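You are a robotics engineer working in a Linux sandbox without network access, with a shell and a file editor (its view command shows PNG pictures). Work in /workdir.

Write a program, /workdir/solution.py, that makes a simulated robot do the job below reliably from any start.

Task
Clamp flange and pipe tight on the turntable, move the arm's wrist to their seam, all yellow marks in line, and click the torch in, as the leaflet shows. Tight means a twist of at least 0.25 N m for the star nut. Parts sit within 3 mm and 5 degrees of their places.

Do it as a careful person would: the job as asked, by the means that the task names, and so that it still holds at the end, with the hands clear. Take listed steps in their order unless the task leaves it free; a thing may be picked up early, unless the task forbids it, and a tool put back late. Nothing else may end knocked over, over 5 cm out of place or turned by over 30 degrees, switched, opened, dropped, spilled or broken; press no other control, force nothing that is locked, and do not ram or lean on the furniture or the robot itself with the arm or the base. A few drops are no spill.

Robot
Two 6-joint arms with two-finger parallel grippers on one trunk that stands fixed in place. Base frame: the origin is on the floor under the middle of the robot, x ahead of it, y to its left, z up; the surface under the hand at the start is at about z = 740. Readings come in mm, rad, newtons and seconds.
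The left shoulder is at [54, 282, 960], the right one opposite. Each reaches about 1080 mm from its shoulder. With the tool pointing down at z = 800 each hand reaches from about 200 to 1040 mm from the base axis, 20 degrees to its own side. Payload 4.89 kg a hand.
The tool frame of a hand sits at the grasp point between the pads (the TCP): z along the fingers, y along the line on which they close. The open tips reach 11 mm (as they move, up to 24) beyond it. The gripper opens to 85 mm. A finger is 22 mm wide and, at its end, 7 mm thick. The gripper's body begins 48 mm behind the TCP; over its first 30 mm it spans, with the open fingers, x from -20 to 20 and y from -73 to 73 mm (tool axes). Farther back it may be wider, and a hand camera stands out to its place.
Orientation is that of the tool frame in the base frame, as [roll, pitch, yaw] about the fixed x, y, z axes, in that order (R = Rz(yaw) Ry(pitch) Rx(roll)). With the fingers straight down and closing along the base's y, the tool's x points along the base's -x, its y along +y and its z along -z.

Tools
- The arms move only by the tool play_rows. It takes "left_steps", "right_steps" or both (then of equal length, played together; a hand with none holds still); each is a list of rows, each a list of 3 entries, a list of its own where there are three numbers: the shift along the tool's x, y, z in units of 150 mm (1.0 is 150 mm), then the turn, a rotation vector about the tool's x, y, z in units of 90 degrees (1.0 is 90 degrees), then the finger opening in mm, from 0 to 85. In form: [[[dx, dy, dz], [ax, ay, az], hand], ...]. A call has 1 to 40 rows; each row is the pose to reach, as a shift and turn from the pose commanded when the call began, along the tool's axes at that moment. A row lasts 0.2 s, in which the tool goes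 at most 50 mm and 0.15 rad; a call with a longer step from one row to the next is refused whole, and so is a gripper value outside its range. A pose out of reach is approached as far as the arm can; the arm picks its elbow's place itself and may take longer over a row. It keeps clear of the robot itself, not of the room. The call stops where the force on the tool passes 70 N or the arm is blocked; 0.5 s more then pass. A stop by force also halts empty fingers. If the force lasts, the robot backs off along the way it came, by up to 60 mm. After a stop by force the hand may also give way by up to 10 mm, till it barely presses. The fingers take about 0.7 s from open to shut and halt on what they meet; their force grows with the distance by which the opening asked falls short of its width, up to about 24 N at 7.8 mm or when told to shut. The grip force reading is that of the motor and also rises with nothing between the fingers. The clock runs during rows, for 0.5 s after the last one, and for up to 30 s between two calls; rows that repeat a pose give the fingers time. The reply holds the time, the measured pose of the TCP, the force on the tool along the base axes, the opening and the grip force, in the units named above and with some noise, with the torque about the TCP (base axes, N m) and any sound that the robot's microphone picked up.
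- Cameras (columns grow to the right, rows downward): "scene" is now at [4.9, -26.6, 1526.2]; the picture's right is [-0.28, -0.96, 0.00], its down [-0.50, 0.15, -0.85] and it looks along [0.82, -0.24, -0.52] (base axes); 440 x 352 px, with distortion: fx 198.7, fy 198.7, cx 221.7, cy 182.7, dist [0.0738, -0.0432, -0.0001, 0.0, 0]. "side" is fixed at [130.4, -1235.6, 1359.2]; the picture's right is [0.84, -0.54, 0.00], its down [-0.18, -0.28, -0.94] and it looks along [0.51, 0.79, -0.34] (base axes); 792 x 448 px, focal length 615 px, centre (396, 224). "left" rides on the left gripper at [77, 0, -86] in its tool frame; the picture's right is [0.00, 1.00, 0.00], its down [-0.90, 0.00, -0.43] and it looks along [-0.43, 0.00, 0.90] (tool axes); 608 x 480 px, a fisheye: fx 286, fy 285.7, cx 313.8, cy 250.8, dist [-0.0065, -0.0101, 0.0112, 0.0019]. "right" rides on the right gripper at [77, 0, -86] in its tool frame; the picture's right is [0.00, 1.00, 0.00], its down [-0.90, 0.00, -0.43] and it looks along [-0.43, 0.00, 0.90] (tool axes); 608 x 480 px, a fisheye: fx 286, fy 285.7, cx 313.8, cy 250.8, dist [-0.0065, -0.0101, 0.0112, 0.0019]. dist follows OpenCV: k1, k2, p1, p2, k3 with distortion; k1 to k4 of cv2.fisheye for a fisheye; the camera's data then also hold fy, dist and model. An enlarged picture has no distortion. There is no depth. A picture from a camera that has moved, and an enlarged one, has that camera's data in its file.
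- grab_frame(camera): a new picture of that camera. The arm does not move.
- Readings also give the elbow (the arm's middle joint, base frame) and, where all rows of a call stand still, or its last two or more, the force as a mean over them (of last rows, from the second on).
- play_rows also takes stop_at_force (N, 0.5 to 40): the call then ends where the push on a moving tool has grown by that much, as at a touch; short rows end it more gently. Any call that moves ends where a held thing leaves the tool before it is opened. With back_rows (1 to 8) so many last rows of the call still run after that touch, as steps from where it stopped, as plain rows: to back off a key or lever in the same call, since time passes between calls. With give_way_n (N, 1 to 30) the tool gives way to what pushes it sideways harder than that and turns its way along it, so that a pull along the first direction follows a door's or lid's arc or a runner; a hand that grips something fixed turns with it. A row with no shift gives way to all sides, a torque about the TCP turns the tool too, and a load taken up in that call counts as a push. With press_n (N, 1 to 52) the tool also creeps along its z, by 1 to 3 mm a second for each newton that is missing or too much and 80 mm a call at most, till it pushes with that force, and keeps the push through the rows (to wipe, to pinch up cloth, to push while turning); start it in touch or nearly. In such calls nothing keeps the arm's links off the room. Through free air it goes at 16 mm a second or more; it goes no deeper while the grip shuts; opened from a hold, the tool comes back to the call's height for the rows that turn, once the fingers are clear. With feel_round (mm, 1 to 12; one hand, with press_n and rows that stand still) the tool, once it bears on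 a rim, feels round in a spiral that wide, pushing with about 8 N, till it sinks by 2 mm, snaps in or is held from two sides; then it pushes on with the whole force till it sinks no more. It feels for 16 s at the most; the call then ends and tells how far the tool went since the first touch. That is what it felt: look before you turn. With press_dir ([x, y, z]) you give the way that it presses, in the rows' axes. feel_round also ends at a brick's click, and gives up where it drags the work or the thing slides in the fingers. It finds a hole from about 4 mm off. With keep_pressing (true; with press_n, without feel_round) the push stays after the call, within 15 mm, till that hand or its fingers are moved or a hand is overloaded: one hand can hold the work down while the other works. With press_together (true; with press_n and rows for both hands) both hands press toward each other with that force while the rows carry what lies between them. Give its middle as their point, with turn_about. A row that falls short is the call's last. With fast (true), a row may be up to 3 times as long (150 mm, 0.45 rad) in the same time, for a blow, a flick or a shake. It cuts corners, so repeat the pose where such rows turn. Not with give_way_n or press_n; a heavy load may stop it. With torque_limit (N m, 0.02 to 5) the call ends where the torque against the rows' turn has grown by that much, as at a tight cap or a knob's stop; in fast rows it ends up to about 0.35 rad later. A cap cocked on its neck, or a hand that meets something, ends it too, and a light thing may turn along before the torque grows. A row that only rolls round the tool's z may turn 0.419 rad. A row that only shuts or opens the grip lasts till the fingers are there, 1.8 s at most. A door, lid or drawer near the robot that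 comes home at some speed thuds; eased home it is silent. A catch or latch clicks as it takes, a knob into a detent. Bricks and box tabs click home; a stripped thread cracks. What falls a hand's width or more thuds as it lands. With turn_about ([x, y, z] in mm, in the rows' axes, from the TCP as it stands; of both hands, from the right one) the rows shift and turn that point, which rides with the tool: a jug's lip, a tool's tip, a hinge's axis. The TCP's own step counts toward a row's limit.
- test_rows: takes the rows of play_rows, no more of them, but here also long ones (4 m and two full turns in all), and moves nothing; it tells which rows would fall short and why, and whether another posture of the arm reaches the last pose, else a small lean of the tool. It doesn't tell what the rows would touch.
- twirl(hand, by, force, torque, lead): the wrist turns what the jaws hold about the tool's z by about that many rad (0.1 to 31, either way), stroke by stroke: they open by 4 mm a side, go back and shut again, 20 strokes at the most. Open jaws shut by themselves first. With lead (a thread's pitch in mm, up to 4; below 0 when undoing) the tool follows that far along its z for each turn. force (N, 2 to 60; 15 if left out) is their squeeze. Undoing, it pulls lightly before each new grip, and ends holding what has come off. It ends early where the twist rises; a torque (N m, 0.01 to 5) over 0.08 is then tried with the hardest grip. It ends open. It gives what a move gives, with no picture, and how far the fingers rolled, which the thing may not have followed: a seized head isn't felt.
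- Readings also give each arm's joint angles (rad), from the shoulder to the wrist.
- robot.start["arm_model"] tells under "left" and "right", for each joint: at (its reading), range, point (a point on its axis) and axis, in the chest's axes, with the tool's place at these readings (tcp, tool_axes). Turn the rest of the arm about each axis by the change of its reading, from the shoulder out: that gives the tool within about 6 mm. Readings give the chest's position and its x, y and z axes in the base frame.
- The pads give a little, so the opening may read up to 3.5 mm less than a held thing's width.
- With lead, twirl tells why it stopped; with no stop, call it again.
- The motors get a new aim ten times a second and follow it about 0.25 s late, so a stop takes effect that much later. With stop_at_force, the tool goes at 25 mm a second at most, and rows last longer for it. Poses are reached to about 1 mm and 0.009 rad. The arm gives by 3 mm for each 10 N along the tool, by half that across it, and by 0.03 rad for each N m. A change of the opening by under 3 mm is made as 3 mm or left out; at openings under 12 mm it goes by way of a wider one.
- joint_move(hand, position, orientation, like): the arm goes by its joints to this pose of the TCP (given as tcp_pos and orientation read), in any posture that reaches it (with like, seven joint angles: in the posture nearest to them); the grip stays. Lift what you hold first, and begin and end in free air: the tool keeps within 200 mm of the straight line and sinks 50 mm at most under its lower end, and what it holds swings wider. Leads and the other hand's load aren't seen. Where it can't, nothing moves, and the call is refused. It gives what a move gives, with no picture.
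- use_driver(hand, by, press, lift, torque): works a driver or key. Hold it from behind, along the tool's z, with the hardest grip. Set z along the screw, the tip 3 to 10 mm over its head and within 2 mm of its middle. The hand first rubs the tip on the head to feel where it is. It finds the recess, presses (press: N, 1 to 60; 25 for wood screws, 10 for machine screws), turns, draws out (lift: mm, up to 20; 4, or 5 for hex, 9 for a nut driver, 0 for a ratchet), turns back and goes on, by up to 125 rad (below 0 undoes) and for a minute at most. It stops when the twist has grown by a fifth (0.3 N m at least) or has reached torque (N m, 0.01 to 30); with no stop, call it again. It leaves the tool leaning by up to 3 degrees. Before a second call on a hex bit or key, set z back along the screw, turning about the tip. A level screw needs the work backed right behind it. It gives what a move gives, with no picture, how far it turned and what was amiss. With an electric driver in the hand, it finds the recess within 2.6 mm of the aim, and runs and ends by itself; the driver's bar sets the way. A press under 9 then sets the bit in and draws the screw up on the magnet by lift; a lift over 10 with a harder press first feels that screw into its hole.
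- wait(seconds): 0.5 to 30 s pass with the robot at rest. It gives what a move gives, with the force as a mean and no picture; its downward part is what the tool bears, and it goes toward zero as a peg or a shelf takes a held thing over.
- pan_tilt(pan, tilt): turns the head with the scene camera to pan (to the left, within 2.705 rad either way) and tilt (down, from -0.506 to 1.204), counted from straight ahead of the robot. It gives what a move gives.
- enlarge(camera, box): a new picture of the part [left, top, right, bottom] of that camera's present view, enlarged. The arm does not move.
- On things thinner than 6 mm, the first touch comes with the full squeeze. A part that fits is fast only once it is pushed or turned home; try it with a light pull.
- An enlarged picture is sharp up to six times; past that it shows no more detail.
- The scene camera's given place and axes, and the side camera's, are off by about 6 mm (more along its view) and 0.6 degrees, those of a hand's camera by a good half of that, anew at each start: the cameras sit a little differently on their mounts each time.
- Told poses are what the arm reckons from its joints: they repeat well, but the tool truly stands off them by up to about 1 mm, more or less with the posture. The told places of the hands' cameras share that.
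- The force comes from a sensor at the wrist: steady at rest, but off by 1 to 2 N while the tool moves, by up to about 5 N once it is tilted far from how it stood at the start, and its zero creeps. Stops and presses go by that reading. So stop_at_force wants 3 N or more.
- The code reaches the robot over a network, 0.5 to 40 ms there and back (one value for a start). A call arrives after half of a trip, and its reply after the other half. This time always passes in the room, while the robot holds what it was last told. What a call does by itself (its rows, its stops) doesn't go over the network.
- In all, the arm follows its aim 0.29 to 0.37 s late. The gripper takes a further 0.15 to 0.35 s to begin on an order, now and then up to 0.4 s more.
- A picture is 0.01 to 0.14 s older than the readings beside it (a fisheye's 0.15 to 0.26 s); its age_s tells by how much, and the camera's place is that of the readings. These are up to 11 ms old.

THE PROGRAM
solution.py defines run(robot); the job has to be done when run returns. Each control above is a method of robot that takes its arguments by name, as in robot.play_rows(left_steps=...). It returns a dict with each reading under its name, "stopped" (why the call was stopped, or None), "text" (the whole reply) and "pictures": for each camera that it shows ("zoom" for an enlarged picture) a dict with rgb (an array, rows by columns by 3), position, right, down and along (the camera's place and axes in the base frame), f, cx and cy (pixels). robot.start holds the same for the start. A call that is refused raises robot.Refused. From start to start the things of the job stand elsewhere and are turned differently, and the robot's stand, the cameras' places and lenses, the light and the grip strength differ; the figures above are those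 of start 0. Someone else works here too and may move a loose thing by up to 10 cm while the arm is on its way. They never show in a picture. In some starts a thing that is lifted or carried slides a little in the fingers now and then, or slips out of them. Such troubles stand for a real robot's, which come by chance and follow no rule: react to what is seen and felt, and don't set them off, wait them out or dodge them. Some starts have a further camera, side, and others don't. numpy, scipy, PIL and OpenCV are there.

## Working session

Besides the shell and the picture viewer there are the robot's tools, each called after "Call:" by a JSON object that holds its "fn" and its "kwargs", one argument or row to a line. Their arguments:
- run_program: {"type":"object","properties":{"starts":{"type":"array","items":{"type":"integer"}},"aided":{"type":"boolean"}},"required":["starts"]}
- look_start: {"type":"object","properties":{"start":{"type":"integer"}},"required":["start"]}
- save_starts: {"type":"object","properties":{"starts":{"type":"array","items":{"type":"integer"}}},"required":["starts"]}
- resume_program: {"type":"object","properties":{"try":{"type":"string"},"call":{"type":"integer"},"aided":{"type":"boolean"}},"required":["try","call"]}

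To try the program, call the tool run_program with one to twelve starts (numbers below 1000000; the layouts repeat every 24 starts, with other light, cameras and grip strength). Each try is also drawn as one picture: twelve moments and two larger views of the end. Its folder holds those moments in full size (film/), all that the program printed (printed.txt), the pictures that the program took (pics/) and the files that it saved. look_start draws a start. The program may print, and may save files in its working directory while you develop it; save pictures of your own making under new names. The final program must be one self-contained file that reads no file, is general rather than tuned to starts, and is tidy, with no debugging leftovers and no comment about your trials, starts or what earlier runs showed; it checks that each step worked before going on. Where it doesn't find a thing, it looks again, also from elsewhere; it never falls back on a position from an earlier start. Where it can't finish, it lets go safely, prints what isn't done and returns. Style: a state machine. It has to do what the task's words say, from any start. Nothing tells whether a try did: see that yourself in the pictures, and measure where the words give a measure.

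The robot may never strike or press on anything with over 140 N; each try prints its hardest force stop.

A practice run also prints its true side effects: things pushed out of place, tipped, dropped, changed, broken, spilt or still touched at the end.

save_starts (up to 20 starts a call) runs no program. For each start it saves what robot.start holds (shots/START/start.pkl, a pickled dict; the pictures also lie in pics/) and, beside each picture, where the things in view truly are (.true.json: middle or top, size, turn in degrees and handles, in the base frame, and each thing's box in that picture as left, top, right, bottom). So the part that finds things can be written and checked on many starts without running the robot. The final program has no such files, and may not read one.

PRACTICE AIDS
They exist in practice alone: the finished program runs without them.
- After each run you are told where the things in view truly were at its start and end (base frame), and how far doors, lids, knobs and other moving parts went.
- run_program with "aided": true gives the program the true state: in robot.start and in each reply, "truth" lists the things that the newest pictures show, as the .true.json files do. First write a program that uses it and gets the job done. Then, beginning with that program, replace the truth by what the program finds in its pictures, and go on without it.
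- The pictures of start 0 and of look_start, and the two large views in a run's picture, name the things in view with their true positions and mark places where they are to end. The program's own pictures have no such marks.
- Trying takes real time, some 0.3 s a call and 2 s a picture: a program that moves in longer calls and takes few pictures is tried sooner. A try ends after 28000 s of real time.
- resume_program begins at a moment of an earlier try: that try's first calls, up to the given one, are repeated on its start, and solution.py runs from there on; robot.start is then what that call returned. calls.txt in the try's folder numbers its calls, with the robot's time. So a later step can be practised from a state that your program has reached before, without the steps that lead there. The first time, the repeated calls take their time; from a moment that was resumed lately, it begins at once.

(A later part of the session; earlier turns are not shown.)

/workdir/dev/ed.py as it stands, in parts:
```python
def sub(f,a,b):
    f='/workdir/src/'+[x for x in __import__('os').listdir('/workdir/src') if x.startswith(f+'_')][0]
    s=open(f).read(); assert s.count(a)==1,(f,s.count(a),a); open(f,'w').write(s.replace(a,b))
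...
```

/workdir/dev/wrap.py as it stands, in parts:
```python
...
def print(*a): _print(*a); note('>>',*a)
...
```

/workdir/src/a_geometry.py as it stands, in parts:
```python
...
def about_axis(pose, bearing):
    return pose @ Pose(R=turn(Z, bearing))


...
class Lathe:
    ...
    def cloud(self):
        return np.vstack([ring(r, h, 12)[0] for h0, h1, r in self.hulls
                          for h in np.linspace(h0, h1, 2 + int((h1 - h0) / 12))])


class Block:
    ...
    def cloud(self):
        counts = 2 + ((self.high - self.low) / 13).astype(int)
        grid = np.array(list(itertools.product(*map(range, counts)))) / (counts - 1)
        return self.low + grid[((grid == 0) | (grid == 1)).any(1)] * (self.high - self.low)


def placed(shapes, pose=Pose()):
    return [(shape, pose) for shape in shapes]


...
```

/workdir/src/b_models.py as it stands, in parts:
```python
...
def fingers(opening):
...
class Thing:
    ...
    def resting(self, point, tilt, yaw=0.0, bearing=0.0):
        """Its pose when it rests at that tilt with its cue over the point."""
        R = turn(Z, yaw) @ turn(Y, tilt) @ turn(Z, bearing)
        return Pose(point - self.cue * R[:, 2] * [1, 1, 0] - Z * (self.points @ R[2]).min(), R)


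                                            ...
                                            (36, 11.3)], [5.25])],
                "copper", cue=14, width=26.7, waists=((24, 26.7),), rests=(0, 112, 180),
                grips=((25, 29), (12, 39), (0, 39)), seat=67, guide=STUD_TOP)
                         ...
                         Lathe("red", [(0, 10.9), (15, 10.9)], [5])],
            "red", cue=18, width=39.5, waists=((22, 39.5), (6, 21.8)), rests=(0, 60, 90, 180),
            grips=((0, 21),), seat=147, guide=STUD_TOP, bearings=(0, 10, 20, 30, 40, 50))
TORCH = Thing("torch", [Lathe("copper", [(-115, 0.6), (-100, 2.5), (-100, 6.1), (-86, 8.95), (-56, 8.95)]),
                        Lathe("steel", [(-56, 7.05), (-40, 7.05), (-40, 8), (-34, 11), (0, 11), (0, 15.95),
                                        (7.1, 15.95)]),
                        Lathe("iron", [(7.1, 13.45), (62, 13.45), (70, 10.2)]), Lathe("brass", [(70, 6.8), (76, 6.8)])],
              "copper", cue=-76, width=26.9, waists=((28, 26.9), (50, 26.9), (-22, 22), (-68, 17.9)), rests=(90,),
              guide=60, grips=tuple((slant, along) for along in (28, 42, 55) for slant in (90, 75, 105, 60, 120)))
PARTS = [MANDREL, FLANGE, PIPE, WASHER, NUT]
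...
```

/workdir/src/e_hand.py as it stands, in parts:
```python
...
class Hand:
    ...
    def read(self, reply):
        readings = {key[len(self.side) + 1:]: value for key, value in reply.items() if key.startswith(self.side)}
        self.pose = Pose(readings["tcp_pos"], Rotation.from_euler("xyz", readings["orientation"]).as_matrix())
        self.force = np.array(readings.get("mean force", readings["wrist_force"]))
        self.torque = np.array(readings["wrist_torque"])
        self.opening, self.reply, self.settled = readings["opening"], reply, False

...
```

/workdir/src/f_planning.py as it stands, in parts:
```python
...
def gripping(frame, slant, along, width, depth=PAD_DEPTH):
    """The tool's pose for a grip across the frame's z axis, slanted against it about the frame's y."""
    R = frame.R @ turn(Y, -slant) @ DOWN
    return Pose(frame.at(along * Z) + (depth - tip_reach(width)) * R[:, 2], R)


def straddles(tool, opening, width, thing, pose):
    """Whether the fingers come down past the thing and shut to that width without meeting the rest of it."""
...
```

```bash
cd /workdir && cat src/e_hand.py; cat dev/fake.py; cat dev/drop.py; cat dev/wrap.py; cat dev/build.py; cat dev/ed.py
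```

```text
# ---------------------------------------------------------------------------- moving a hand

DOWN = np.diag([-1.0, 1, -1])
UPPER_ARM_LENGTH, FOREARM_LENGTH, LINK_RADIUS = 425.0, 392.2, 55.0
WRIST_BACK, WRIST_AHEAD, WRIST_ASIDE = 242.0, 99.7, 133.5
MOST_STRETCH, MOST_ROLL = 814.0, 168.0


class Mishap(Exception):
    """A step has not gone as planned."""


@dataclass
class Load:
    thing: Thing
    pose: Pose              # in the tool's frame
    width: float


class Hand:
    """One arm: its readings, its kinematics, its camera and its plain moves."""

    def __init__(self, robot, side):
        self.robot, self.side = robot, side
        self.inward = 1 if side == "right" else -1
        self.shoulder = np.add(robot.start["chest position"], robot.start["arm_model"][side]["point"][0])
        self.lens = robot.start["pictures"][side]
        self.mount, self.white = np.zeros(6), np.ones(3)
        self.grip, self.load = 85, None
        self.read(robot.start)
        self.aim = self.pose

    def read(self, reply):
        readings = {key[len(self.side) + 1:]: value for key, value in reply.items() if key.startswith(self.side)}
        self.pose = Pose(readings["tcp_pos"], Rotation.from_euler("xyz", readings["orientation"]).as_matrix())
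        self.force = np.array(readings.get("mean force", readings["wrist_force"]))
        self.torque = np.array(readings["wrist_torque"])
        self.opening, self.reply, self.settled = readings["opening"], reply, False

    def heard(self, sound):
        return any("heard" in line and sound in line for line in self.reply["text"].splitlines())

    # kinematics

    def wrist(self, p, z):
        """The wrist's centre from the shoulder, the normal of the arm's plane and the fifth joint's axis."""
        centre = p - WRIST_BACK * z - self.shoulder
        azimuth = np.arctan2(centre[1], centre[0]) - np.arcsin(
            self.inward * min(WRIST_ASIDE / length(centre[:2]), 1))
        normal = np.array([-np.sin(azimuth), np.cos(azimuth), 0])
        return centre, normal, unit(cross(z, normal))

    def roll(self, pose):
        axis = self.wrist(pose.p, pose.z)[2]
        return np.degrees(np.arctan2(axis @ pose.y, -axis @ pose.x))

    def rolled(self, p, z, roll=0.0):
        """The tool's pose with the last joint at that angle; at 0 the camera is on the shoulder's side."""
        x = turn(z, roll) @ -self.wrist(p, z)[2]
        return Pose(p, np.array([x, cross(z, x), z]).T)

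    def leaning(self, p, lean, roll=0.0):
        """A pose with the fingers down and leaning away from the shoulder by that angle."""
        away = unit((p - self.shoulder) * [1, 1, 0])
        return self.rolled(p, turn(cross(away, Z), lean) @ -Z, roll)

    def links(self, pose):
        """Points along the forearm and the wrist, or None if the arm can't take that pose."""
        centre, normal, axis = self.wrist(pose.p, pose.z)
        bend = centre - WRIST_AHEAD * axis
        end = bend - self.inward * WRIST_ASIDE * normal
        stretch = length(end)
        if not 280 < stretch < MOST_STRETCH or abs(pose.z @ normal) > 0.88 or abs(self.roll(pose)) > MOST_ROLL:
            return None
        cosine = (UPPER_ARM_LENGTH ** 2 + stretch ** 2 - FOREARM_LENGTH ** 2) / (2 * UPPER_ARM_LENGTH * stretch)
        elbow = turn(normal, -np.degrees(np.arccos(cosine))) @ unit(end) * UPPER_ARM_LENGTH
        return self.shoulder + np.vstack([np.linspace(elbow, end, 12), np.linspace(end, bend, 4),
                                          np.linspace(bend, centre, 4)])

    def reaches(self, pose, spare=0.0):
        """Whether the arm can take the pose, and go that much farther."""
        return all(self.links(pose.shifted(k * unit(pose.p - self.shoulder))) is not None for k in {0, spare})

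    def eased(self, pose, about):
        """The pose, leaned about that point by the few degrees that it takes to come within reach."""
        side = unit(cross(pose.p - self.shoulder, Z))
        poses = (pose.turned(lean * side, about) for lean in np.arange(0, 4.1, 0.5))
        return next((leaned for leaned in poses if self.reaches(leaned, spare=4)), pose)

    def between(self, a, b, step, turn_step=7.0):
        """Poses from a to b on a straight line, with the last joint staying within its range."""
        rolls, tilt = (self.roll(a), self.roll(b)), swing(a.z, b.z)
        count = 1 + int(max(length(b.p - a.p) / step, angle_of(a.R.T @ b.R) / turn_step))
        while True:
            poses = [self.rolled(a.p + t * (b.p - a.p), spin(t * tilt) @ a.z, np.interp(t, (0, 1), rolls))
                     for t in np.linspace(0, 1, count + 1)]
            if all(angle_of(p.R.T @ q.R) < turn_step + 1 for p, q in zip(poses, poses[1:])) or count > 200:
                return poses[1:]
            count += 2

    # moves

    def move(self, *goals, step=40, rest=0, grip=None, **options):
        """Goes through the goals in rows of that length, and rests for some rows. True if it was stopped."""
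        poses = []
        for a, b in zip((self.aim, *goals), goals):
            poses += poses[-1:] + self.between(a, b, step)
        self.grip = self.grip if grip is None else grip
        return self.follow(poses + [goals[-1]] * rest, **options)

    def follow(self, poses, **options):
        """Plays one row for each pose. True if it was stopped."""
        while poses:
            near = list(itertools.takewhile(lambda p: angle_of(self.aim.R.T @ p.R) < 160, poses[:40]))
            poses = poses[len(near):]
            if self.play(near, **options):
                return True
        return False

    def play(self, poses, **options):
        steps = [self.aim.inverse() @ pose for pose in poses]
        rows = [[(s.p / 150).tolist(), (Rotation.from_matrix(s.R).as_rotvec(degrees=True) / 90).tolist(),
                 float(self.grip)] for s in steps]
        self.read(self.robot.play_rows(**{self.side + "_steps": rows}, **options))
        stopped = bool(self.reply["stopped"])
        astray = length(self.pose.p - poses[-1].p) > 2.5 and length(self.force) < 8
        self.aim = self.pose if stopped or astray or "press_n" in options else poses[-1]
        self.mind_load()
        return stopped

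    def mind_load(self):
        if self.load and self.opening < self.load.width - 10:
            name, self.load = self.load.thing.name, None
            raise Mishap(f"the {name} slipped out")

    def travel(self, *goals, **options):
        """A move through free air."""
        if self.move(*goals, **options) or length(self.pose.p - goals[-1].p) > 6:
            raise Mishap(f"the {self.side} hand didn't get through: {self.reply['stopped']}")

    def set_fingers(self, opening):
        self.load = None
        self.move(self.aim, grip=opening)

    def settle(self):
        """Lets the arm come to rest, as the pictures are older than the readings."""
        if not self.settled:
            self.read(self.robot.wait(seconds=0.5))
            self.settled = True
            self.mind_load()

    # pictures

    def look(self):
        self.settle()
        picture = self.robot.grab_frame(camera=self.side)["pictures"][self.side]
        return View(picture, self.pose, self.opening, self.mount, self.white)

    def look_at(self, point, radius):
        """An enlarged picture of what lies within that radius of the point."""
        self.settle()
        seen = (self.pose @ CAMERA).local(point)
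        size = np.array(self.lens["rgb"].shape[1::-1])
        half = np.clip(self.lens["f"] * radius / length(seen), 51, 200)
        middle = np.clip(project(self.lens, seen[None])[0], half, size - half)
        box = [int(v) for v in (*(middle - half), *(middle + half))]
        picture = self.robot.enlarge(camera=self.side, box=box)["pictures"]["zoom"]
        return View(picture, self.pose, self.opening, self.mount, self.white)


# a kinematic stand-in for the robot, with the finders replaced by the truth: exercises planner and states
exec(open('/workdir/dev/lib.py').read())
import time
class Fake:
    class Refused(Exception): pass
    def __init__(s,n):
        s.start=pickle.load(open(f'/workdir/shots/{n}/start.pkl','rb')); s.r={k:v for k,v in s.start.items()}; s.t=0; s.text=''
    def pose(s,h): return Pose(s.r[h+'_tcp_pos'],Rotation.from_euler('xyz',s.r[h+'_orientation']).as_matrix())
    def play_rows(s,**k):
        h='left' if 'left_steps' in k else 'right'; rows=k[h+'_steps']; P=s.pose(h); last=Pose(); assert len(rows)<=40
        for d,a,g in rows:
            q=Pose(np.array(d)*150,spin(np.array(a)*90)); assert length(q.p-last.p)<=50 and angle_of(q.R.T@last.R)<8.59,(length(q.p-last.p),angle_of(q.R.T@last.R)); 
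            s.t+=max(.2,length(q.p-last.p)/25 if 'stop_at_force' in k else 0); last=q; assert 0<=g<=85
            if getattr(J,h).links(P@q) is None: print('   unreachable row',h,(P@q).p,getattr(J,h).roll(P@q))
        P=P@last; s.t+=.5; s.r[h+'_tcp_pos']=P.p; s.r[h+'_orientation']=Rotation.from_matrix(P.R).as_euler('xyz'); s.r[h+'_opening']=g if g else (J.step.width if J.step in JOINTS else J.grasp.load.width)
        s.r['text']='heard: click, snap'; s.r['stopped']=None; return dict(s.r)
    def twirl(s,**k): return dict(s.r,stopped='tight')
def torch_pose(n,th):
    P=Pose(*pickle.load(open('/workdir/dev/torches.pkl','rb'))[n]); az={0:45,1:-135,3:-100,13:-90,16:60,17:20}.get(n)
    if 'flip' in sys.argv: az=(np.degrees(np.arctan2(P.z[1],P.z[0])) if az is None else az)+180
    if az is None: return P
    c=np.array(th['teaching torch']['centre']); p=TORCH.resting(on_bench(c),90,az); return p.shifted((c-p.at(TORCH.middle))*[1,1,0])
def main(n):
    global J,find_rig,calibrate,wood_colour,note
    th=truth(n); R=Fake(n); J=Job(R); TR={NAMES[k]:true_pose(t) for k,t in th.items() if k in NAMES}; TR[TORCH]=torch_pose(n,th); rig=true_rig(th); TR[STAND]=rig.base@Pose([-50,-220,0]); log=[]
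    class V: pass
    Hand.look=lambda *a:V(); Hand.look_at=lambda *a:V(); find_rig=lambda v:rig; wood_colour=lambda v:np.ones(3)
    def calibrate(h,*a,**k): h.mount=np.ones(6); return rig
    def see(sc,hand,thing,exp=None):
        if exp is not None and thing is not STAND and (length(exp.p-TR[thing].p)>20 or angle_between(exp.z,TR[thing].z)>10): TR[thing]=exp
        sc.loose[thing]=TR[thing]; return True
    Scene.inspect=see; Scene.search=lambda sc,h,v,t,thorough=False:see(sc,h,t)
    L={0:(1041,-17,2.7,19),1:(1062,87,-7,26),2:(1043,-81,0,22),3:(1031,-44,15.7,26),4:(1024,64,16.6,26),5:(1082,54,-10,23),6:(1092,12,6,18),7:(1071,87,4,24),8:(1065,79,8,24),9:(1036,-51,6,20),10:(1077,12,0,25),11:(1006,28,3,24)}.get(n,(rig.base.p[0]+130,rig.base.p[1]+360,0,20))
    Scene.find_leaflet=lambda sc,v:setattr(sc,'leaflet',Pose([L[0],L[1],740],turn(Z,L[2])@turn(Y,L[3]-90)))
    Scene.find_at_seat=lambda sc,v,t:sc.loose.__setitem__(t,sc.seat(t)) or True; Scene.read_joints=lambda sc,v:sc.rig.angles; Scene.measure_load=lambda *a:np.zeros(3)
    def note(*a):
        if a[0]=='==':
            if a[1]=='pick': g=J.grasp; log.append(f"{a[2][:4]}:{g.hand.side[0]}{angle_between(g.pose.z,-Z):.0f}/{g.hand.roll(g.pose):.0f}/{g.opening}"+(f'@{g.load.pose.inverse().p[2]:.0f}' if J.step is TORCH else '')+(f"->{J.place.p[:2].round()}" if J.place else ''))
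        elif not isinstance(a[0],str): pass
        elif a[0].startswith('!!'): log.append(str(a[1]))
        elif a[0].startswith('thread') and a[3]: log.append(f'short{a[3]:.0f}')
    if len(sys.argv)>2 and sys.argv[1]=='drop':
        rng=np.random.default_rng(n)
        for t in PARTS: TR[t]=t.resting(TR[t].p,t.rests[rng.integers(1,len(t.rests))],rng.uniform(0,360))
    t=time.time()
    try: J.run()
    except SystemExit: log.append('OK')
    print(n,f'sim {R.t:.0f} cpu {time.time()-t:.0f}',' '.join(log))
for n in sys.argv[1:]:
    if n.isdigit(): main(int(n))

# ---- development: lets each thing fall once on its way, to practise picking it up again
import random
DROPPED=collections.Counter(); RNG=random.Random(); DROPS=1; WHICH=None
_play=Hand.play
def _dropping(self,poses,**o):
    if not DROPPED: RNG.seed(repr(self.robot.start['right_tcp_pos'])+SALT); DROPPED[None]=1
    t=self.load and self.load.thing
    if t and DROPPED[t]<DROPS and (WHICH is None or t.name in WHICH) and not o and len(poses)>=4 and length((poses[-1].p-self.aim.p)[:2])>60:
        n=len(poses); k=RNG.randint(1,max(n-4,1)); DROPPED[t]+=1; note('DROP',t.name,'row',k,'of',n,poses[k].p-740*Z)
        steps=[self.aim.inverse()@p for p in poses[:k+3]]
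        rows=[[(s.p/150).tolist(),(Rotation.from_matrix(s.R).as_rotvec(degrees=True)/90).tolist(),0. if i<k else min(self.load.width+22,85.)] for i,s in enumerate(steps)]
        self.read(self.robot.play_rows(**{self.side+'_steps':rows})); self.aim=self.pose
        return _play(self,[self.aim])
    return _play(self,poses,**o)
Hand.play=_dropping
SALT='a'
# ---- development wrapper: logging, saving of pictures and of the job's state
import pickle, time, io, base64, traceback
np.set_printoptions(precision=1,suppress=True,linewidth=200)
COUNT=[0]; CALLS=[0]; RESUME=None; STOP=None
_LOG=open('log.txt','w',buffering=1); _print=print
def _shared():
    d={k:v for k,v in globals().items() if isinstance(v,(Thing,Joint,Lathe,Block))}
    for k,v in list(d.items()):
        if isinstance(v,Thing): d.update({f'{k}.{i}':s for i,s in enumerate(v.shapes)})
    return d
class _P(pickle.Pickler):
    def persistent_id(s,o):
        if isinstance(o,_Robot): return 'robot'
        if isinstance(o,type) and o.__name__ in ('Job','Hand','Scene','Planner','Pose','Rig','Load','Grasp'): return 'class.'+o.__name__
        if isinstance(o,np.ndarray) and o.ndim==3 and o.shape[0]>100: return 'rgb'
        return s.ids.get(id(o))
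def _dump(job):
    b=io.BytesIO(); p=_P(b); p.ids={id(v):k for k,v in _shared().items()}; p.dump(job); return b.getvalue()
def _load(data,robot):
    u=type('U',(pickle.Unpickler,),{'persistent_load':lambda s,k: robot if k=='robot' else np.zeros((480,608,3),np.uint8) if k=='rgb' else globals()[k[6:]] if k.startswith('class.') else _shared()[k]})(io.BytesIO(data))
    return u.load()
def note(*a):
    if a[0]=='==':
        job=a[3].__self__; a=(*a[:3],f'call {CALLS[0]}')
        if job.scene: open(f's{CALLS[0]:03d}_{a[1]}.pkl','wb').write(_dump(job))
        if STOP and STOP(job,a[1]): raise SystemExit
    _print(*a,file=_LOG)
def print(*a): _print(*a); note('>>',*a)
class _Robot:
    def __init__(s,r): s._r=r; s.start=r.start; s.Refused=r.Refused
    def __getattr__(s,k):
        def f(**kw):
            r=getattr(s._r,k)(**kw); CALLS[0]+=1; return r
        return f
def _log(h,tag):
    r=h.reply; extra=[l for l in r['text'].split('\n') if not l.startswith(('left','right_','right joints','right mean','chest','head','time_s','stops so far'))]
    note(f"{CALLS[0]:3d} {r['time_s']:6.1f} {h.side[0]}",h.pose.p-Z*740,'z',np.round(h.pose.z,2).tolist(),'q6 %.0f'%h.roll(h.pose),'F',h.force,'T',np.round(h.torque,2).tolist(),'op',h.opening,' '.join(extra)[:300])
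_read=Hand.read
def _r(self,reply):
    _read(self,reply); _log(self,'')
Hand.read=_r
def _saver(f):
    def g(self,*a,**k):
        v=f(self,*a,**k); COUNT[0]=CALLS[0]
        p=dict(v.lens,tool=(v.tool.p,v.tool.R),opening=self.opening,mount=self.mount,white=self.white,side=self.side)
        ok,buf=cv2.imencode('.png',p.pop('rgb')[...,::-1]); p['png']=buf.tobytes()
        pickle.dump(p,open(f'v{COUNT[0]:03d}.pkl','wb')); note(f'       view {COUNT[0]} {f.__name__} {self.side}')
        return v
    return g
Hand.look=_saver(Hand.look); Hand.look_at=_saver(Hand.look_at)
def run(robot):
    robot=_Robot(robot)
    try:
        if RESUME:
            CALLS[0]=RESUME[0]; job=_load(base64.b64decode(RESUME[2]),robot); job.survey=getattr(job,RESUME[1])
        else: job=Job(robot)
        job.run()
        _print('end: attempts',{k and k.name:v for k,v in job.attempts.items() if v>1})
    except SystemExit: _print('stopped')
    except Exception: note(traceback.format_exc()); raise
# python dev/build.py [state-file] [extra.py]
import sys,glob,base64,os
s=''.join(open(f).read() for f in sorted(glob.glob('/workdir/src/[a-z]_*.py')))+open('/workdir/dev/wrap.py').read()
for a in sys.argv[1:]:
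    if a.endswith('.pkl'):
        n=os.path.basename(a)[1:-4].split('_',1); s+=f'\nRESUME=({int(n[0])},{n[1]!r},{base64.b64encode(open(a,"rb").read())!r})\n'
    else: s+='\n'+open(a).read()
open('/workdir/solution.py','w').write(s); compile(s,'s','exec')
def sub(f,a,b):
    f='/workdir/src/'+[x for x in __import__('os').listdir('/workdir/src') if x.startswith(f+'_')][0]
    s=open(f).read(); assert s.count(a)==1,(f,s.count(a),a); open(f,'w').write(s.replace(a,b))
def swap(f,start,end,new):
    f='/workdir/src/'+[x for x in __import__('os').listdir('/workdir/src') if x.startswith(f+'_')][0]
    s=open(f).read(); assert s.count(start)==1,(f,s.count(start),start); a=s.index(start); b=s.index(end,a) if end else len(s); open(f,'w').write(s[:a]+new+s[b:])
```

```bash
cd /workdir && sed -i "s/stopped='tight'/stopped='twist'/" dev/fake.py && cat dev/lib.py && cat > dev/t40.py <<'EOF'
exec(open('/workdir/dev/lib.py').read())
# which lying grips straddle
for thing in PARTS+[TORCH]:
  for tilt in thing.rests:
    if tilt==0: continue
    pose=thing.resting(np.array([700,0,740.]),tilt,0)
    for along,width in thing.waists:
        out=[]
        for slant in range(-180,181,15):
            frames=[about_axis(pose,s) for s in (0,180)]
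            fr=frames[0]
            res=''
            for d in range(14,2,-1):
                tool=gripping(fr,slant,along,width,d)
                if tool.z[2]>-0.4: break
                op=min(round(width+14),85)
                tips=np.vstack([cloud(placed(fingers(round(o))[1::3],tool)) for o in (width,op)])
                fl=tips[:,2].min()-740>1.7
                st=straddles(tool,op,width,thing,fr)
                res+= 'Y' if fl and st else 'f' if st else 's' if fl else 'x'
            if res: out.append(f'{slant}:{res}')
        print(thing.name,tilt,(along,width),' '.join(out))
EOF
OMP_NUM_THREADS=1 python dev/t40.py
```

```text
import sys,glob,pickle,json,os
from PIL import Image
exec(''.join(open(f).read() for f in sorted(glob.glob('/workdir/src/[a-z]_*.py'))))
note=print
np.set_printoptions(precision=2,suppress=True,linewidth=200)
M0=np.array([-1.77,-.41,.45,.12,.048,-.03])
def load(f,opening=85,mount=M0):
    p=pickle.load(open(f,'rb'))
    if 'png' in p: p['rgb']=cv2.imdecode(np.frombuffer(p['png'],np.uint8),1)[...,::-1]
    return View(p,Pose(*p['tool']),p.get('opening',opening),p.get('mount',mount),p.get('white',np.ones(3)))
def start_view(s,side):
    st=pickle.load(open(f'/workdir/shots/{s}/start.pkl','rb'))
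    return View(st['pictures'][side],Pose(st[side+'_tcp_pos'],Rotation.from_euler('xyz',st[side+'_orientation']).as_matrix()),85,np.zeros(6),np.ones(3))
def truth(s):
    th={}
    for f in glob.glob(f'/workdir/shots/{s}/pics/*.true.json'):
        for t in json.load(open(f))['things']: th[t['name']]=t
    return th
def draw(v,body,blockers=(),s=1,text=None):
    im=cv2.resize(v.rgb.astype(np.uint8),None,fx=s,fy=s,interpolation=cv2.INTER_CUBIC)
    _,px,n=v.outline(body,blockers)
    if len(px):
        off,tr=v.snap(px,n,4)
        for u,o,t in zip((px+.5)*s-.5,off,tr): cv2.circle(im,(int(u[0]*8),int(u[1]*8)),8,(0,255,0) if abs(o)<1.3 and t>0 else (255,0,255),-1,cv2.LINE_AA,3)
    if text: cv2.putText(im,text,(4,14),0,.45,(255,255,0),1)
    return im
def grid(ims,name,nc=3,s=1):
    ims=[cv2.resize(i,None,fx=s,fy=s,interpolation=cv2.INTER_AREA) for i in ims]
    w=max(i.shape[1] for i in ims);h=max(i.shape[0] for i in ims)
    M=np.zeros((h*((len(ims)+nc-1)//nc),w*nc,3),np.uint8)
    for k,i in enumerate(ims): M[(k//nc)*h:(k//nc)*h+i.shape[0],(k%nc)*w:(k%nc)*w+i.shape[1]]=i
    Image.fromarray(M).save(name)
def ortho(v,o,u,w,ur,vr,sc=5,step=10):
    o,u,w=map(lambda a:np.array(a,float),(o,u,w))
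    U,V=np.meshgrid(np.arange(ur[0],ur[1],1/sc),np.arange(vr[1],vr[0],-1/sc)); P=o+U[...,None]*u+V[...,None]*w
    uv=v.pixels(P.reshape(-1,3)).reshape(*U.shape,2).astype(np.float32)
    im=cv2.remap(v.rgb.astype(np.uint8),uv[...,0],uv[...,1],cv2.INTER_CUBIC); ov=im.copy()
    A=np.arange(np.ceil(ur[0]/step)*step,ur[1],step); B=np.arange(np.ceil(vr[0]/step)*step,vr[1],step)
    for a in A: x=int(round((a-ur[0])*sc)); cv2.line(ov,(x,0),(x,im.shape[0]),(255,0,255),1)
    for a in B: y=int(round((vr[1]-a)*sc)); cv2.line(ov,(0,y),(im.shape[1],y),(255,0,255),1)
    im=cv2.addWeighted(im,.7,ov,.3,0)
    for a in A: cv2.putText(im,'%d'%a,(int(round((a-ur[0])*sc))+1,10),0,.33,(0,255,255),1)
    for a in B: cv2.putText(im,'%d'%a,(0,int(round((vr[1]-a)*sc))-2),0,.33,(0,255,255),1)
    return im
def shape_fit(views,model,P,free,widths=(10,6,4,3,3),verbose=True):
    """slow generic fit where shapes may change: model(P,view)->body"""
    from scipy.optimize import least_squares
    P=dict(P)
    for w in widths:
        obs=[]
        for v in views:
            b=model(P,v); _,px,n=v.outline(b); off,tr=v.snap(px,n,w); obs.append((px+off[:,None]*n,n,tr,px))
        x0=np.array([P[k] for k in free],float); J=[];g=[];T=[]
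        for v,(q,n,tr,px) in zip(views,obs):
            cols=[]
            for k in free:
                Q=dict(P); Q[k]+=.01; b=model(Q,v)
                pts=np.vstack([pose.at(s.edges(pose.local(v.camera.p))[0]) for s,pose in b]); u=v.pixels(pts)
                from scipy.spatial import cKDTree
                d,i=cKDTree(u).query(px); cols.append(np.where(d<.3,((u[i]-px)*n).sum(1)/.01,0))
            J.append(np.array(cols).T); g.append(((q-px)*n).sum(1)); T.append(tr)
        J,g,T=np.vstack(J),np.concatenate(g),np.concatenate(T); ch=np.zeros(len(free))
        for s in np.geomspace(w,max(w/6,.5),6):
            W=J.T*(T**2/(1+((g-J@ch)/s)**2)); ch=np.linalg.solve(W@J+np.eye(len(free))*.5,W@g)
        P.update(zip(free,x0+ch))
    if verbose: print({k:round(float(P[k]),2) for k in free},[round(v.support(model(P,v)),2) for v in views])
    return P
NAMES={'copper mandrel':MANDREL,'steel flange':FLANGE,'pipe stub':PIPE,'brass clamp washer':WASHER,'star nut':NUT,'teaching torch':TORCH}
def true_pose(t):
    if t['name']=='teaching torch':
        R=turn(Z,t['yaw']+90)@turn(Y,90); return Pose(np.array(t['centre'])+R[:,2]*19.5,R)
    return Pose(on_bench(t['centre']),turn(Z,t['yaw']))
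def true_rig(th): return Rig(Pose(on_bench(th['upper arm']['pivot'])),[90,45,0])
def state(f):
    """a pickled Job of a run"""
    w=open('/workdir/dev/wrap.py').read(); g=globals()
    if '_load' not in g: exec('import io\n'+w[w.index('def _shared'):w.index('def note')]+'\nclass _Robot: pass',g)
    return _load(open(f,'rb').read(),None)
def views_in(run,statename,what):
    """(job, view numbers) for each such state of a run"""
    import re; out=[]; cur=None
    for l in open(f'runs/{run}/log.txt'):
        if l.startswith('=='):
            cur=None
            if l.split()[1]==statename and what in l: cur=[]; out.append((f'runs/{run}/s{int(l.split()[-1]):03d}_{statename}.pkl',cur))
        elif 'view ' in l and cur is not None: cur.append(int(l.split()[1]))
    return out
mandrel 112 (24, 26.7) 60:xxxxssssssss 75:xxxxssssssss 90:xxxsssssssss 105:xsssssssssss 120:xsssssssssss 135:xxxsssssssss 150:xxxxssssssss 165:xxxxssssssss
mandrel 180 (24, 26.7) -180:xxxxssssssss -165:xxxxxxxsssss -150:xxxxxxxxxsss -135:xxxxxxxxxxxs -120:xxxxxxxxxxxx 120:xxxxxxxxxxxx 135:xxxxxxxxxxxs 150:xxxxxxxxxsss 165:xxxxxxxsssss 180:xxxxssssssss
flange 90 (14, 58) 30:YYYYYYYYYYYY 45:YYYYYYYYYYYY 60:YYYYYYYYYYYY 75:YYYYYYYYYYYY 90:YYYYYYYYYYYY 105:YYYYYYYYYYYY 120:YYYYYYYYYYYY 135:YYYYYYYYYYYY 150:YYYYYYYYYYYY
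pipe 90 (25, 33.7) 30:fffYYYYYYYYY 45:ffffYYYYYYYY 60:fffYYYYYYYYY 75:ffYYYYYYYYYY 90:YYYYYYYYYYYY 105:ffYYYYYYYYYY 120:fffYYYYYYYYY 135:ffffYYYYYYYY 150:fffYYYYYYYYY
washer 90 (14, 40) 30:YYYYYYYYYYYY 45:YYYYYYYYYYYY 60:YYYYYYYYYYYY 75:YYYYYYYYYYYY 90:YYYYYYYYYYYY 105:YYYYYYYYYYYY 120:YYYYYYYYYYYY 135:YYYYYYYYYYYY 150:YYYYYYYYYYYY
star nut 60 (22, 39.5) 0:YYYYYYYYYYYY 15:YYYYYYYYYYYY 30:YYYYYYYYYYYY 45:YYYYYYYYYYYY 60:YYYYYYYYYYYY 75:YYYYYYYYYYYY 90:YYYYYYYYYYYY 105:YYYYYYYYYYYY 120:YYYYYYYYYYYY
star nut 60 (6, 21.8) 0:xxxxxxxxxsss 15:xxxxxxxxssss 30:xxxxxxxsssss 45:xxxxxsssssss 60:xxssssssssss 75:xxxxxsssssss 90:xxxxxxxsssss 105:xxxxxxxxssss 120:xxxxxxxxxsss
star nut 90 (22, 39.5) 30:YYYYYYYYYYYY 45:YYYYYYYYYYYY 60:YYYYYYYYYYYY 75:YYYYYYYYYYYY 90:YYYYYYYYYYYY 105:YYYYYYYYYYYY 120:YYYYYYYYYYYY 135:YYYYYYYYYYYY 150:YYYYYYYYYYYY
star nut 90 (6, 21.8) 30:ssssssssssss 45:ssssssssssss 60:ssssssssssss 75:ssssssssssss 90:ssssssssssss 105:ssssssssssss 120:ssssssssssss 135:ssssssssssss 150:ssssssssssss
star nut 180 (22, 39.5) -180:ffffffffYYYY -165:fffffffffffY -150:ffffffffffff -135:ffffffffffff -120:ffffffffffff 120:ffffffffffff 135:ffffffffffff 150:ffffffffffff 165:fffffffffffY 180:ffffffffYYYY
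star nut 180 (6, 21.8) -180:sssssssYYYYY -165:ssssssssssYY -150:ssssssssssss -135:ssssssssssss -120:ssssssssssss 120:ssssssssssss 135:ssssssssssss 150:ssssssssssss 165:ssssssssssYY 180:sssssssYYYYY
torch 90 (28, 26.9) 30:fffffYYYYYYY 45:fffffYYYYYYY 60:ffffYYYYYYYY 75:fffYYYYYYYYY 90:YYYYYYYYYYYY 105:fffYYYYYYYYY 120:ffffYYYYYYYY 135:ffxxfYYYYYYY 150:xxxxxsssssss
torch 90 (50, 26.9) 30:fffffYYYYYYY 45:fffffYYYYYYY 60:ffffYYYYYYYY 75:fffYYYYYYYYY 90:YYYYYYYYYYYY 105:fffYYYYYYYYY 120:ffffYYYYYYYY 135:xxxxxsssssss 150:xxxxxsssssss
torch 90 (-22, 22) 30:xxxxxsssssss 45:xxxxxsssssss 60:ffffYYYYYYYY 75:fffYYYYYYYYY 90:YYYYYYYYYYYY 105:fffYYYYYYYYY 120:ffffYYYYYYYY 135:fffffYYYYYYY 150:fffffYYYYYYY
torch 90 (-68, 17.9) 30:xxxxxsssssss 45:fffffYYYYYYY 60:ffffYYYYYYYY 75:fffYYYYYYYYY 90:YYYYYYYYYYYY 105:fffYYYYYYYYY 120:ffffYYYYYYYY 135:fffffYYYYYYY 150:fffffYYYYYYY
```

```bash
cd /workdir && python - <<'EOF'
exec(open('dev/ed.py').read())
sub('b','waists=((24, 26.7),), rests=(0, 112, 180)','waists=((29, 26.7), (34, 26.7), (4, 47.8)), rests=(0, 112, 180)')
sub('b','waists=((22, 39.5), (6, 21.8))','waists=((22, 39.5), (15, 39.5))')
EOF
OMP_NUM_THREADS=1 python dev/t40.py | grep -E "mandrel|nut"
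```

```text
mandrel 112 (29, 26.7) 60:xxxxfffYYYYY 75:xxxxxxsYYYYY 90:fffffYYYYYYY 105:ffYYYYYYYYYY 120:xxxsssssssss 135:xxxxxsssssss 150:xxxxxxssssss 165:xxxxxxxsssss
mandrel 112 (34, 26.7) 60:ffffffffffYY 75:fffffffffYYY 90:fffffffYYYYY 105:ffffYYYYYYYY 120:xxxxxsssYYYY 135:xxxxxxxsssss 150:xxxxxxxxxsss 165:xxxxxxxxxxss
mandrel 112 (4, 47.8) 60:YYYYYYYYYYYY 75:YYYYYYYYYYYY 90:YYYYYYYYYYYY 105:YYYYYYYYYYYY 120:YYYYYYYYYYYY 135:YYYYYYYYYYYY 150:YYYYYYYYYYYY 165:YYYYYYYYYYYY
mandrel 180 (29, 26.7) -180:xxxxxxxxxsss -165:xxxxxxxxxxxx -150:xxxxxxxxxxxx -135:xxxxxxxxxxxx -120:xxxxxxxxxxxx 120:xxxxxxxxxxxx 135:xxxxxxxxxxxx 150:xxxxxxxxxxxx 165:xxxxxxxxxxxx 180:xxxxxxxxxsss
mandrel 180 (34, 26.7) -180:xxxxxxxxxxxx -165:xxxxxxxxxxxx -150:xxxxxxxxxxxx -135:xxxxxxxxxxxx -120:xxxxxxxxxxxx 120:xxxxxxxxxxxx 135:xxxxxxxxxxxx 150:xxxxxxxxxxxx 165:xxxxxxxxxxxx 180:xxxxxxxxxxxx
mandrel 180 (4, 47.8) -180:YYYYYYYYYYYY -165:YYYYYYYYYYYY -150:YYYYYYYYYYYY -135:YYYYYYYYYYYY -120:YYYYYYYYYYYY 120:YYYYYYYYYYYY 135:YYYYYYYYYYYY 150:YYYYYYYYYYYY 165:YYYYYYYYYYYY 180:YYYYYYYYYYYY
star nut 60 (22, 39.5) 0:YYYYYYYYYYYY 15:YYYYYYYYYYYY 30:YYYYYYYYYYYY 45:YYYYYYYYYYYY 60:YYYYYYYYYYYY 75:YYYYYYYYYYYY 90:YYYYYYYYYYYY 105:YYYYYYYYYYYY 120:YYYYYYYYYYYY
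star nut 60 (15, 39.5) 0:YYYYYYYYYYYY 15:ffYYYYYYYYYY 30:ffYYYYYYYYYY 45:YYYYYYYYYYYY 60:YYYYYYYYYYYY 75:YYYYYYYYYYYY 90:ffYYYYYYYYYY 105:ffYYYYYYYYYY 120:YYYYYYYYYYYY
star nut 90 (22, 39.5) 30:YYYYYYYYYYYY 45:YYYYYYYYYYYY 60:YYYYYYYYYYYY 75:YYYYYYYYYYYY 90:YYYYYYYYYYYY 105:YYYYYYYYYYYY 120:YYYYYYYYYYYY 135:YYYYYYYYYYYY 150:YYYYYYYYYYYY
star nut 90 (15, 39.5) 30:YYYYYYYYYYYY 45:YYYYYYYYYYYY 60:YYYYYYYYYYYY 75:YYYYYYYYYYYY 90:YYYYYYYYYYYY 105:YYYYYYYYYYYY 120:YYYYYYYYYYYY 135:YYYYYYYYYYYY 150:YYYYYYYYYYYY
star nut 180 (22, 39.5) -180:ffffffffYYYY -165:fffffffffffY -150:ffffffffffff -135:ffffffffffff -120:ffffffffffff 120:ffffffffffff 135:ffffffffffff 150:ffffffffffff 165:fffffffffffY 180:ffffffffYYYY
star nut 180 (15, 39.5) -180:fYYYYYYYYYYY -165:ffffYYYYYYYY -150:fffffYYYYYYY -135:fffffffYYYYY -120:fffffffYYYYY 120:fffffffYYYYY 135:fffffffYYYYY 150:fffffYYYYYYY 165:ffffYYYYYYYY 180:fYYYYYYYYYYY
```

```bash
cd /workdir && (OMP_NUM_THREADS=1 timeout 560 python -u dev/fake.py drop 0 1 2 3 4 > /tmp/a.txt 2>&1 &  OMP_NUM_THREADS=1 timeout 560 python -u dev/fake.py drop 5 6 7 8 9 > /tmp/b.txt 2>&1; wait); cut -c1-900 /tmp/a.txt /tmp/b.txt
```

```text
0 sim 332 cpu 5 mand:r30/9/70->[660. -49.] mand:l52/-32/41->[662. -33.] mand:r25/6/49 short8 flan:r45/6/80->[702. 175.] flan:r25/4/80 short12 pipe:r45/19/56->[718.  60.] pipe:r12/-3/56 wash:l45/-126/62->[805.  36.] wash:r12/7/62 star:l30/22/62->[702. 170.] star:r0/3/62 torc:r8/-55/49@28
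1 sim 323 cpu 87 mand:r10/41/70->[815.  18.] mand:l52/-95/41->[662.   2.] mand:r25/9/49 short8 flan:r45/-24/80->[718.  60.] flan:r25/-3/80 short12 pipe:r45/36/56->[810.  38.] pipe:r12/-8/56 wash:r45/89/62->[700. 164.] wash:r12/4/62 star:r34/-120/62->[768.  58.] star:r0/-5/62 torc:r15/107/49@46
2 sim 321 cpu 4 mand:r30/63/70->[695. 126.] mand:l52/-22/49->[695. 135.] mand:r25/2/49 short8 flan:r45/-87/80->[ 665. -180.] flan:r25/-6/80 short12 pipe:r30/166/56->[701. 130.] pipe:r12/2/56 wash:r45/-14/62->[675. -28.] wash:r12/-9/62 star:r30/118/62->[741.  63.] star:r0/-4/62 torc:r16/-31/49@28
3 sim 335 cpu 7 mand:r30/7/70->[660. -79.] mand:l52/-33/49->[662. -63.] mand:r25/4/49 short8 flan:r45/72/80->[842. -40.] flan:r25/2/80 short12 pipe:r30/-3/56->[775.  79.] pipe:r12/-5/56 wash:r45/-35/62->[ 675. -268.] wash:r12/1/62 star:r30/55/62->[714.  35.] star:r0/-5/62 torc:r16/-102/44@-22->[ 782. -593.] torc:r0/123/49@28
4 sim 340 cpu 5 mand:r30/77/70->[710. 141.] mand:l52/-21/41->[710. 150.] mand:r25/2/49 short8 flan:r45/29/80->[725. -50.] flan:r25/3/80 short12 pipe:r30/-4/56->[720. 124.] pipe:r12/-0/56 wash:r45/-5/62->[731. 140.] wash:r12/2/62 star:r60/-73/62->[748.  38.] star:r0/-6/62->[753.  41.] star:r0/-6/62 torc:r0/-86/49@28
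5 sim 338 cpu 5 mand:r30/61/70->[625. -29.] mand:l52/-31/41->[627. -13.] mand:r25/9/49 short8 flan:r45/19/80->[775.   7.] flan:r25/7/80 short12 pipe:r45/-54/56->[702.  45.] pipe:r12/-4/56 wash:r45/1/62->[809.  25.] wash:r12/-9/62 star:r60/-42/62->[698. -62.] star:r30/-8/62->[706. -57.] star:r0/4/62 torc:r15/-77/49@45
6 sim 325 cpu 4 mand:l52/-139/41->[767.  87.] mand:r25/-4/49 short8 flan:r45/-110/80->[ 665. -130.] flan:r25/-1/80 short12 pipe:r45/65/56->[667. 180.] pipe:r12/6/56 wash:r45/33/62->[739. 125.] wash:r12/-1/62 star:r45/-23/62->[707.  50.] star:r0/-4/62 torc:r15/-1/49@31->[ 736. -470.] torc:r0/135/49@28
7 sim 327 cpu 4 mand:r30/2/70->[771.  65.] mand:l52/-49/49->[773.  93.] mand:r25/-4/49 short8 flan:r45/-56/80->[667. -65.] flan:r25/5/80 short12 pipe:r30/130/56->[736. 120.] pipe:r12/-1/56 wash:r45/-81/62->[ 663. -200.] wash:r12/8/62 star:r30/60/62->[668.  41.] star:r0/-3/62 torc:r16/-164/49@42
8 sim 349 cpu 7 mand:r30/117/70->[710.  86.] mand:l52/156/41->[718.  82.] mand:r25/-1/49 short8 flan:r34/87/72->[714. 124.] flan:r25/1/80 short12 pipe:l30/-105/56->[749.  95.] pipe:r12/-3/56 wash:r45/-102/62->[715. -16.] wash:r12/-9/62 star:l30/39/62->[764.  95.] star:r0/-2/62 torc:r17/35/44@-26->[ 830. -424.] torc:r17/69/49@32
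9 sim 358 cpu 6 mand:l52/-117/49->[802.  37.] mand:r25/7/49 short8 flan:r45/-16/80->[680. -32.] flan:r25/-10/80 short12 pipe:l30/-112/56->[806.  35.] pipe:r12/7/56 wash:l45/-70/62->[805.  36.] wash:r12/7/62 star:l60/-70/62->[768.  72.] star:r32/31/62->[774.  62.] star:r0/-5/62 torc:r0/-128/44@-22->[ 782. -493.] torc:r0/130/49@28
```

```bash
cd /workdir && (OMP_NUM_THREADS=1 timeout 560 python -u dev/fake.py drop $(seq 10 19) > /tmp/a.txt 2>&1 &  OMP_NUM_THREADS=1 timeout 560 python -u dev/fake.py $(seq 0 19) > /tmp/b.txt 2>&1; OMP_NUM_THREADS=1 timeout 400 python -u dev/fake.py flip $(seq 0 19) > /tmp/c.txt 2>&1; wait); cut -c1-700 /tmp/a.txt /tmp/b.txt; sed 's/mand.*star[^ ]*//' /tmp/c.txt
```

```text
10 sim 346 cpu 4 mand:r30/1/70->[745.  82.] mand:l52/-86/49->[745. 115.] mand:r25/-2/49 short8 flan:r45/-97/80->[ 665. -215.] flan:r25/7/80 short12 pipe:r45/-29/56->[675.   4.] pipe:r12/-7/56 wash:r45/27/62->[685. 129.] wash:r12/3/62 star:l60/-88/62->[803.  37.] star:r16/42/62->[810.  27.] star:r0/-8/62 torc:r17/130/49@59
11 sim 294 cpu 3 mand:r52/22/49->[675.  10.] mand:r25/-7/49 short8 flan:r45/-23/80->[ 675. -100.] flan:r25/1/80 short12 pipe:r30/7/56->[769.  30.] pipe:r12/-7/56 wash:r45/-28/62->[809.  40.] wash:r12/-8/62 star:r32/33/62->[704. 132.] star:r0/2/62 torc:r0/-45/49@28
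12 sim 326 cpu 4 mand:r30/6/70->[695. -44.] mand:l53/-28/41->[694. -44.] mand:r25/6/49 short8 flan:r30/120/72->[844. -59.] flan:r25/0/80 short12 pipe:r45/-40/56->[ 631. -280.] pipe:r12/1/56 wash:r45/59/62->[665.  29.] wash:r12/-4/62 star:l30/-85/62->[776.  72.] star:r0/10/62 torc:r0/70/49@28
13 sim 345 cpu 5 mand:r30/53/70->[730.  71.] mand:l53/-21/41->[729.  89.] mand:r25/-3/49 short8 flan:r45/-72/80->[667. -30.] flan:r25/-8/80 short12 pipe:l45/-87/56->[772.  85.] pipe:r12/-4/56 wash:r46/-9/62->[774.  90.] wash:r12/-4/62 star:r60/1/62->[772.  91.] star:r30/76/62->[776.  78.] star:r0/-4/62 torc:r16/84/49@55
14 sim 328 cpu 3 mand:r52/-86/49->[662.  23.] mand:r25/-4/49 short8 flan:r46/135/80->[702. 165.] flan:r25/4/80 short12 pipe:l45/-126/56->[666. 205.] pipe:r12/7/56 wash:r45/153/62->[803.  30.] wash:r12/7/62 star:r60/-27/62->[663. -82.] star:r30/-8/62->[671. -77.] star:r0/3/62 torc:r0/-166/49@28
15 sim 340 cpu 4 mand:r45/6/70->[753.  86.] mand:r52/-71/41->[738. 113.] mand:r25/-2/49 short8 flan:r45/56/80->[667. -45.] flan:r25/6/80 short12 pipe:l45/-22/56->[753. 105.] pipe:r12/-2/56 wash:r45/8/62->[716. 160.] wash:r12/4/62 star:r60/-95/62->[801.  30.] star:r0/22/62->[807.  30.] star:r0/7/62 torc:r8/16/49@28
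16 sim 320 cpu 4 mand:r30/94/70->[701. 155.] mand:l52/-41/49->[695. 170.] mand:r25/4/49 short8 flan:r31/-15/72->[664. -34.] flan:r25/-10/80 short12 pipe:r45/-84/56->[737.  25.] pipe:r12/-6/56 wash:r46/-24/54->[809.  40.] wash:r12/-8/62 star:r31/-4/62->[ 630. -180.] star:r0/-5/62 torc:r16/-71/49@28
17 sim 337 cpu 5 mand:r30/90/70->[736. 115.] mand:r53/63/41->[729.  91.] mand:r25/-2/49 short8 flan:r45/8/80->[740. 108.] flan:r25/14/80 short12 pipe:r45/-117/56->[ 666. -215.] pipe:r12/7/56 wash:r47/118/54->[769.  23.] wash:r12/-7/62 star:l60/-54/62->[768.  72.] star:r32/31/62->[774.  62.] star:r0/-5/62 torc:r17/-32/49@24
18 sim 317 cpu 4 mand:r30/11/70->[719. 155.] mand:r53/-66/41->[694. 161.] mand:r25/4/49 short8 flan:r31/91/72->[697. 135.] flan:r25/2/80 short12 pipe:r45/-5/56->[675.   4.] pipe:r12/-7/56 wash:r45/24/62->[675. -98.] wash:r12/1/62 star:r45/5/62->[777.  70.] star:r0/-5/62 torc:r0/121/49@28
19 sim 335 cpu 4 mand:r45/-123/70->[807. -34.] mand:l52/123/41->[815.  -5.] mand:r25/4/49 short8 flan:l45/-102/80->[807.  20.] flan:r25/6/80 short12 pipe:r45/8/56->[750.  77.] pipe:r12/-3/56 wash:r45/86/62->[665. 114.] wash:r12/2/62 star:r34/100/54->[ 660. -160.] star:r0/-4/62 torc:r0/86/49@28
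0 sim 242 cpu 3 mand:r25/-2/49 short8 flan:r25/3/80 short12 pipe:r12/4/56 wash:l25/-6/62->[810.  33.] wash:r12/7/62 star:r25/10/62->[707. 168.] star:r0/3/62 torc:r8/-55/49@28
1 sim 221 cpu 2 mand:r25/10/49 short8 flan:r25/9/80 short12 pipe:r25/-43/56 wash:r12/-4/62 star:r25/3/62->[777.  63.] star:r0/-5/62 torc:r15/107/49@46
2 sim 202 cpu 2 mand:r25/4/49 short8 flan:r25/2/80 short12 pipe:r12/-3/56 wash:r12/-2/62 star:r0/-3/62 torc:r16/-31/49@28
3 sim 225 cpu 5 mand:r25/-2/49 short8 flan:r25/5/80 short12 pipe:r12/11/56 wash:r12/2/62 star:r0/8/62 torc:r16/-102/44@-22->[ 782. -593.] torc:r0/123/49@28
4 sim 204 cpu 2 mand:r25/-3/49 short8 flan:r25/0/80 short12 pipe:r25/0/56 wash:r12/-1/62 star:r0/-5/62 torc:r0/-86/49@28
5 sim 207 cpu 2 mand:r25/-2/49 short8 flan:r25/8/80 short12 pipe:r12/6/56 wash:r12/8/62 star:r0/14/62 torc:r15/-77/49@45
6 sim 225 cpu 3 mand:r25/-2/49 short8 flan:r25/8/80 short12 pipe:r12/6/56 wash:r25/1/62 star:r0/8/62 torc:r15/-1/49@31->[ 736. -470.] torc:r0/135/49@28
7 sim 210 cpu 2 mand:r25/7/49 short8 flan:r25/-12/80 short12 pipe:r25/1/56 wash:r12/7/62 star:r0/7/62 torc:r16/-164/49@42
8 sim 250 cpu 5 mand:r25/7/49 short8 flan:r25/-4/80 short12 pipe:r38/6/56->[755.  92.] pipe:r12/-3/56 wash:r12/3/62 star:l25/4/62->[756.  95.] star:r0/-2/62 torc:r17/35/44@-26->[ 830. -424.] torc:r17/69/49@32
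9 sim 247 cpu 5 mand:r25/4/49 short8 flan:r25/3/80 short12 pipe:r25/9/56 wash:r25/5/62 star:l25/5/62->[777.  67.] star:r0/10/62 torc:r0/-128/44@-22->[ 782. -493.] torc:r0/130/49@28
10 sim 230 cpu 3 mand:r25/-0/49 short8 flan:r25/-6/80 short12 pipe:r12/-5/56 wash:r12/4/62 star:l25/-3/62->[812.  32.] star:r0/7/62 torc:r17/130/49@59
11 sim 203 cpu 2 mand:r25/11/49 short8 flan:r25/-1/80 short12 pipe:r12/4/56 wash:r12/3/62 star:r0/3/62 torc:r0/-45/49@28
12 sim 220 cpu 2 mand:r25/-4/49 short8 flan:r25/45/80 short12 pipe:r12/7/56 wash:r12/3/62 star:r25/-1/62->[777.  68.] star:r0/-5/62 torc:r0/70/49@28
13 sim 239 cpu 3 mand:r25/9/49 short8 flan:r25/6/80 short12 pipe:l12/-7/56->[778.  81.] pipe:r12/-4/56 wash:r25/-9/62 star:r25/10/62->[777.  78.] star:r0/-4/62 torc:r16/84/49@55
14 sim 225 cpu 2 mand:r25/9/49 short8 flan:r25/-2/80 short12 pipe:r38/-3/56->[705. 167.] pipe:r12/4/56 wash:r12/10/62 star:r0/1/62 torc:r0/-166/49@28
15 sim 241 cpu 2 mand:r38/-11/49->[740.  97.] mand:r25/-2/49 short8 flan:r25/-3/80 short12 pipe:l12/-4/56->[743. 100.] pipe:r12/-2/56 wash:r12/-1/62 star:r0/4/62 torc:r8/16/49@28
16 sim 217 cpu 2 mand:r25/4/49 short8 flan:r25/53/80 short12 pipe:r12/2/56 wash:r38/29/62->[808.  26.] wash:r12/-8/62 star:r0/7/62 torc:r16/-71/49@28
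17 sim 230 cpu 2 mand:r25/-3/49 short8 flan:r25/-1/80 short12 pipe:r12/6/56 wash:r12/1/62 star:l0/-8/62->[780.  65.] star:r0/10/62 torc:r17/-32/49@24
18 sim 229 cpu 2 mand:r25/9/49 short8 flan:r25/1/80 short12 pipe:r12/3/56 wash:r12/4/62 star:l0/-11/62->[780.  65.] star:r0/10/62 torc:r0/121/49@28
19 sim 207 cpu 2 mand:r25/40/49 short8 flan:r25/8/80 short12 pipe:r12/11/56 wash:r12/3/62 star:r0/7/62 torc:r0/86/49@28
0 sim 259 cpu 5  torc:r8/-58/44@-22->[ 782. -493.] torc:r0/131/49@28
1 sim 219 cpu 2  torc:r17/-55/49@46
2 sim 206 cpu 2  torc:r0/142/49@28
3 sim 208 cpu 2  torc:r16/-99/49@28
4 sim 204 cpu 2  torc:r0/86/49@28
5 sim 207 cpu 2  torc:r17/87/49@32
6 sim 219 cpu 3  torc:r15/-1/44@-25->[ 879. -620.] torc:r0/-21/49@28
7 sim 203 cpu 2  torc:r0/9/49@28
8 sim 243 cpu 2  torc:r15/-143/49@31
9 sim 230 cpu 2  torc:r0/-125/49@28
10 sim 229 cpu 2  torc:r8/-43/49@28
11 sim 206 cpu 2  torc:r0/129/49@28
12 sim 221 cpu 2  torc:r0/-103/49@28
13 sim 261 cpu 6  there is no free way for the right hand torc:r34/-101/36@-33->[ 791. -438.] torc:r0/135/49@28
14 sim 218 cpu 2  torc:r15/13/49@25
15 sim 245 cpu 3  torc:r30/-158/41@62
16 sim 234 cpu 5  torc:r17/-69/44@-26->[ 781. -524.] torc:r17/60/49@32
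17 sim 231 cpu 2  torc:r0/147/49@28
18 sim 230 cpu 3  torc:r15/-56/41@23
19 sim 208 cpu 2  torc:r0/-86/49@28
```

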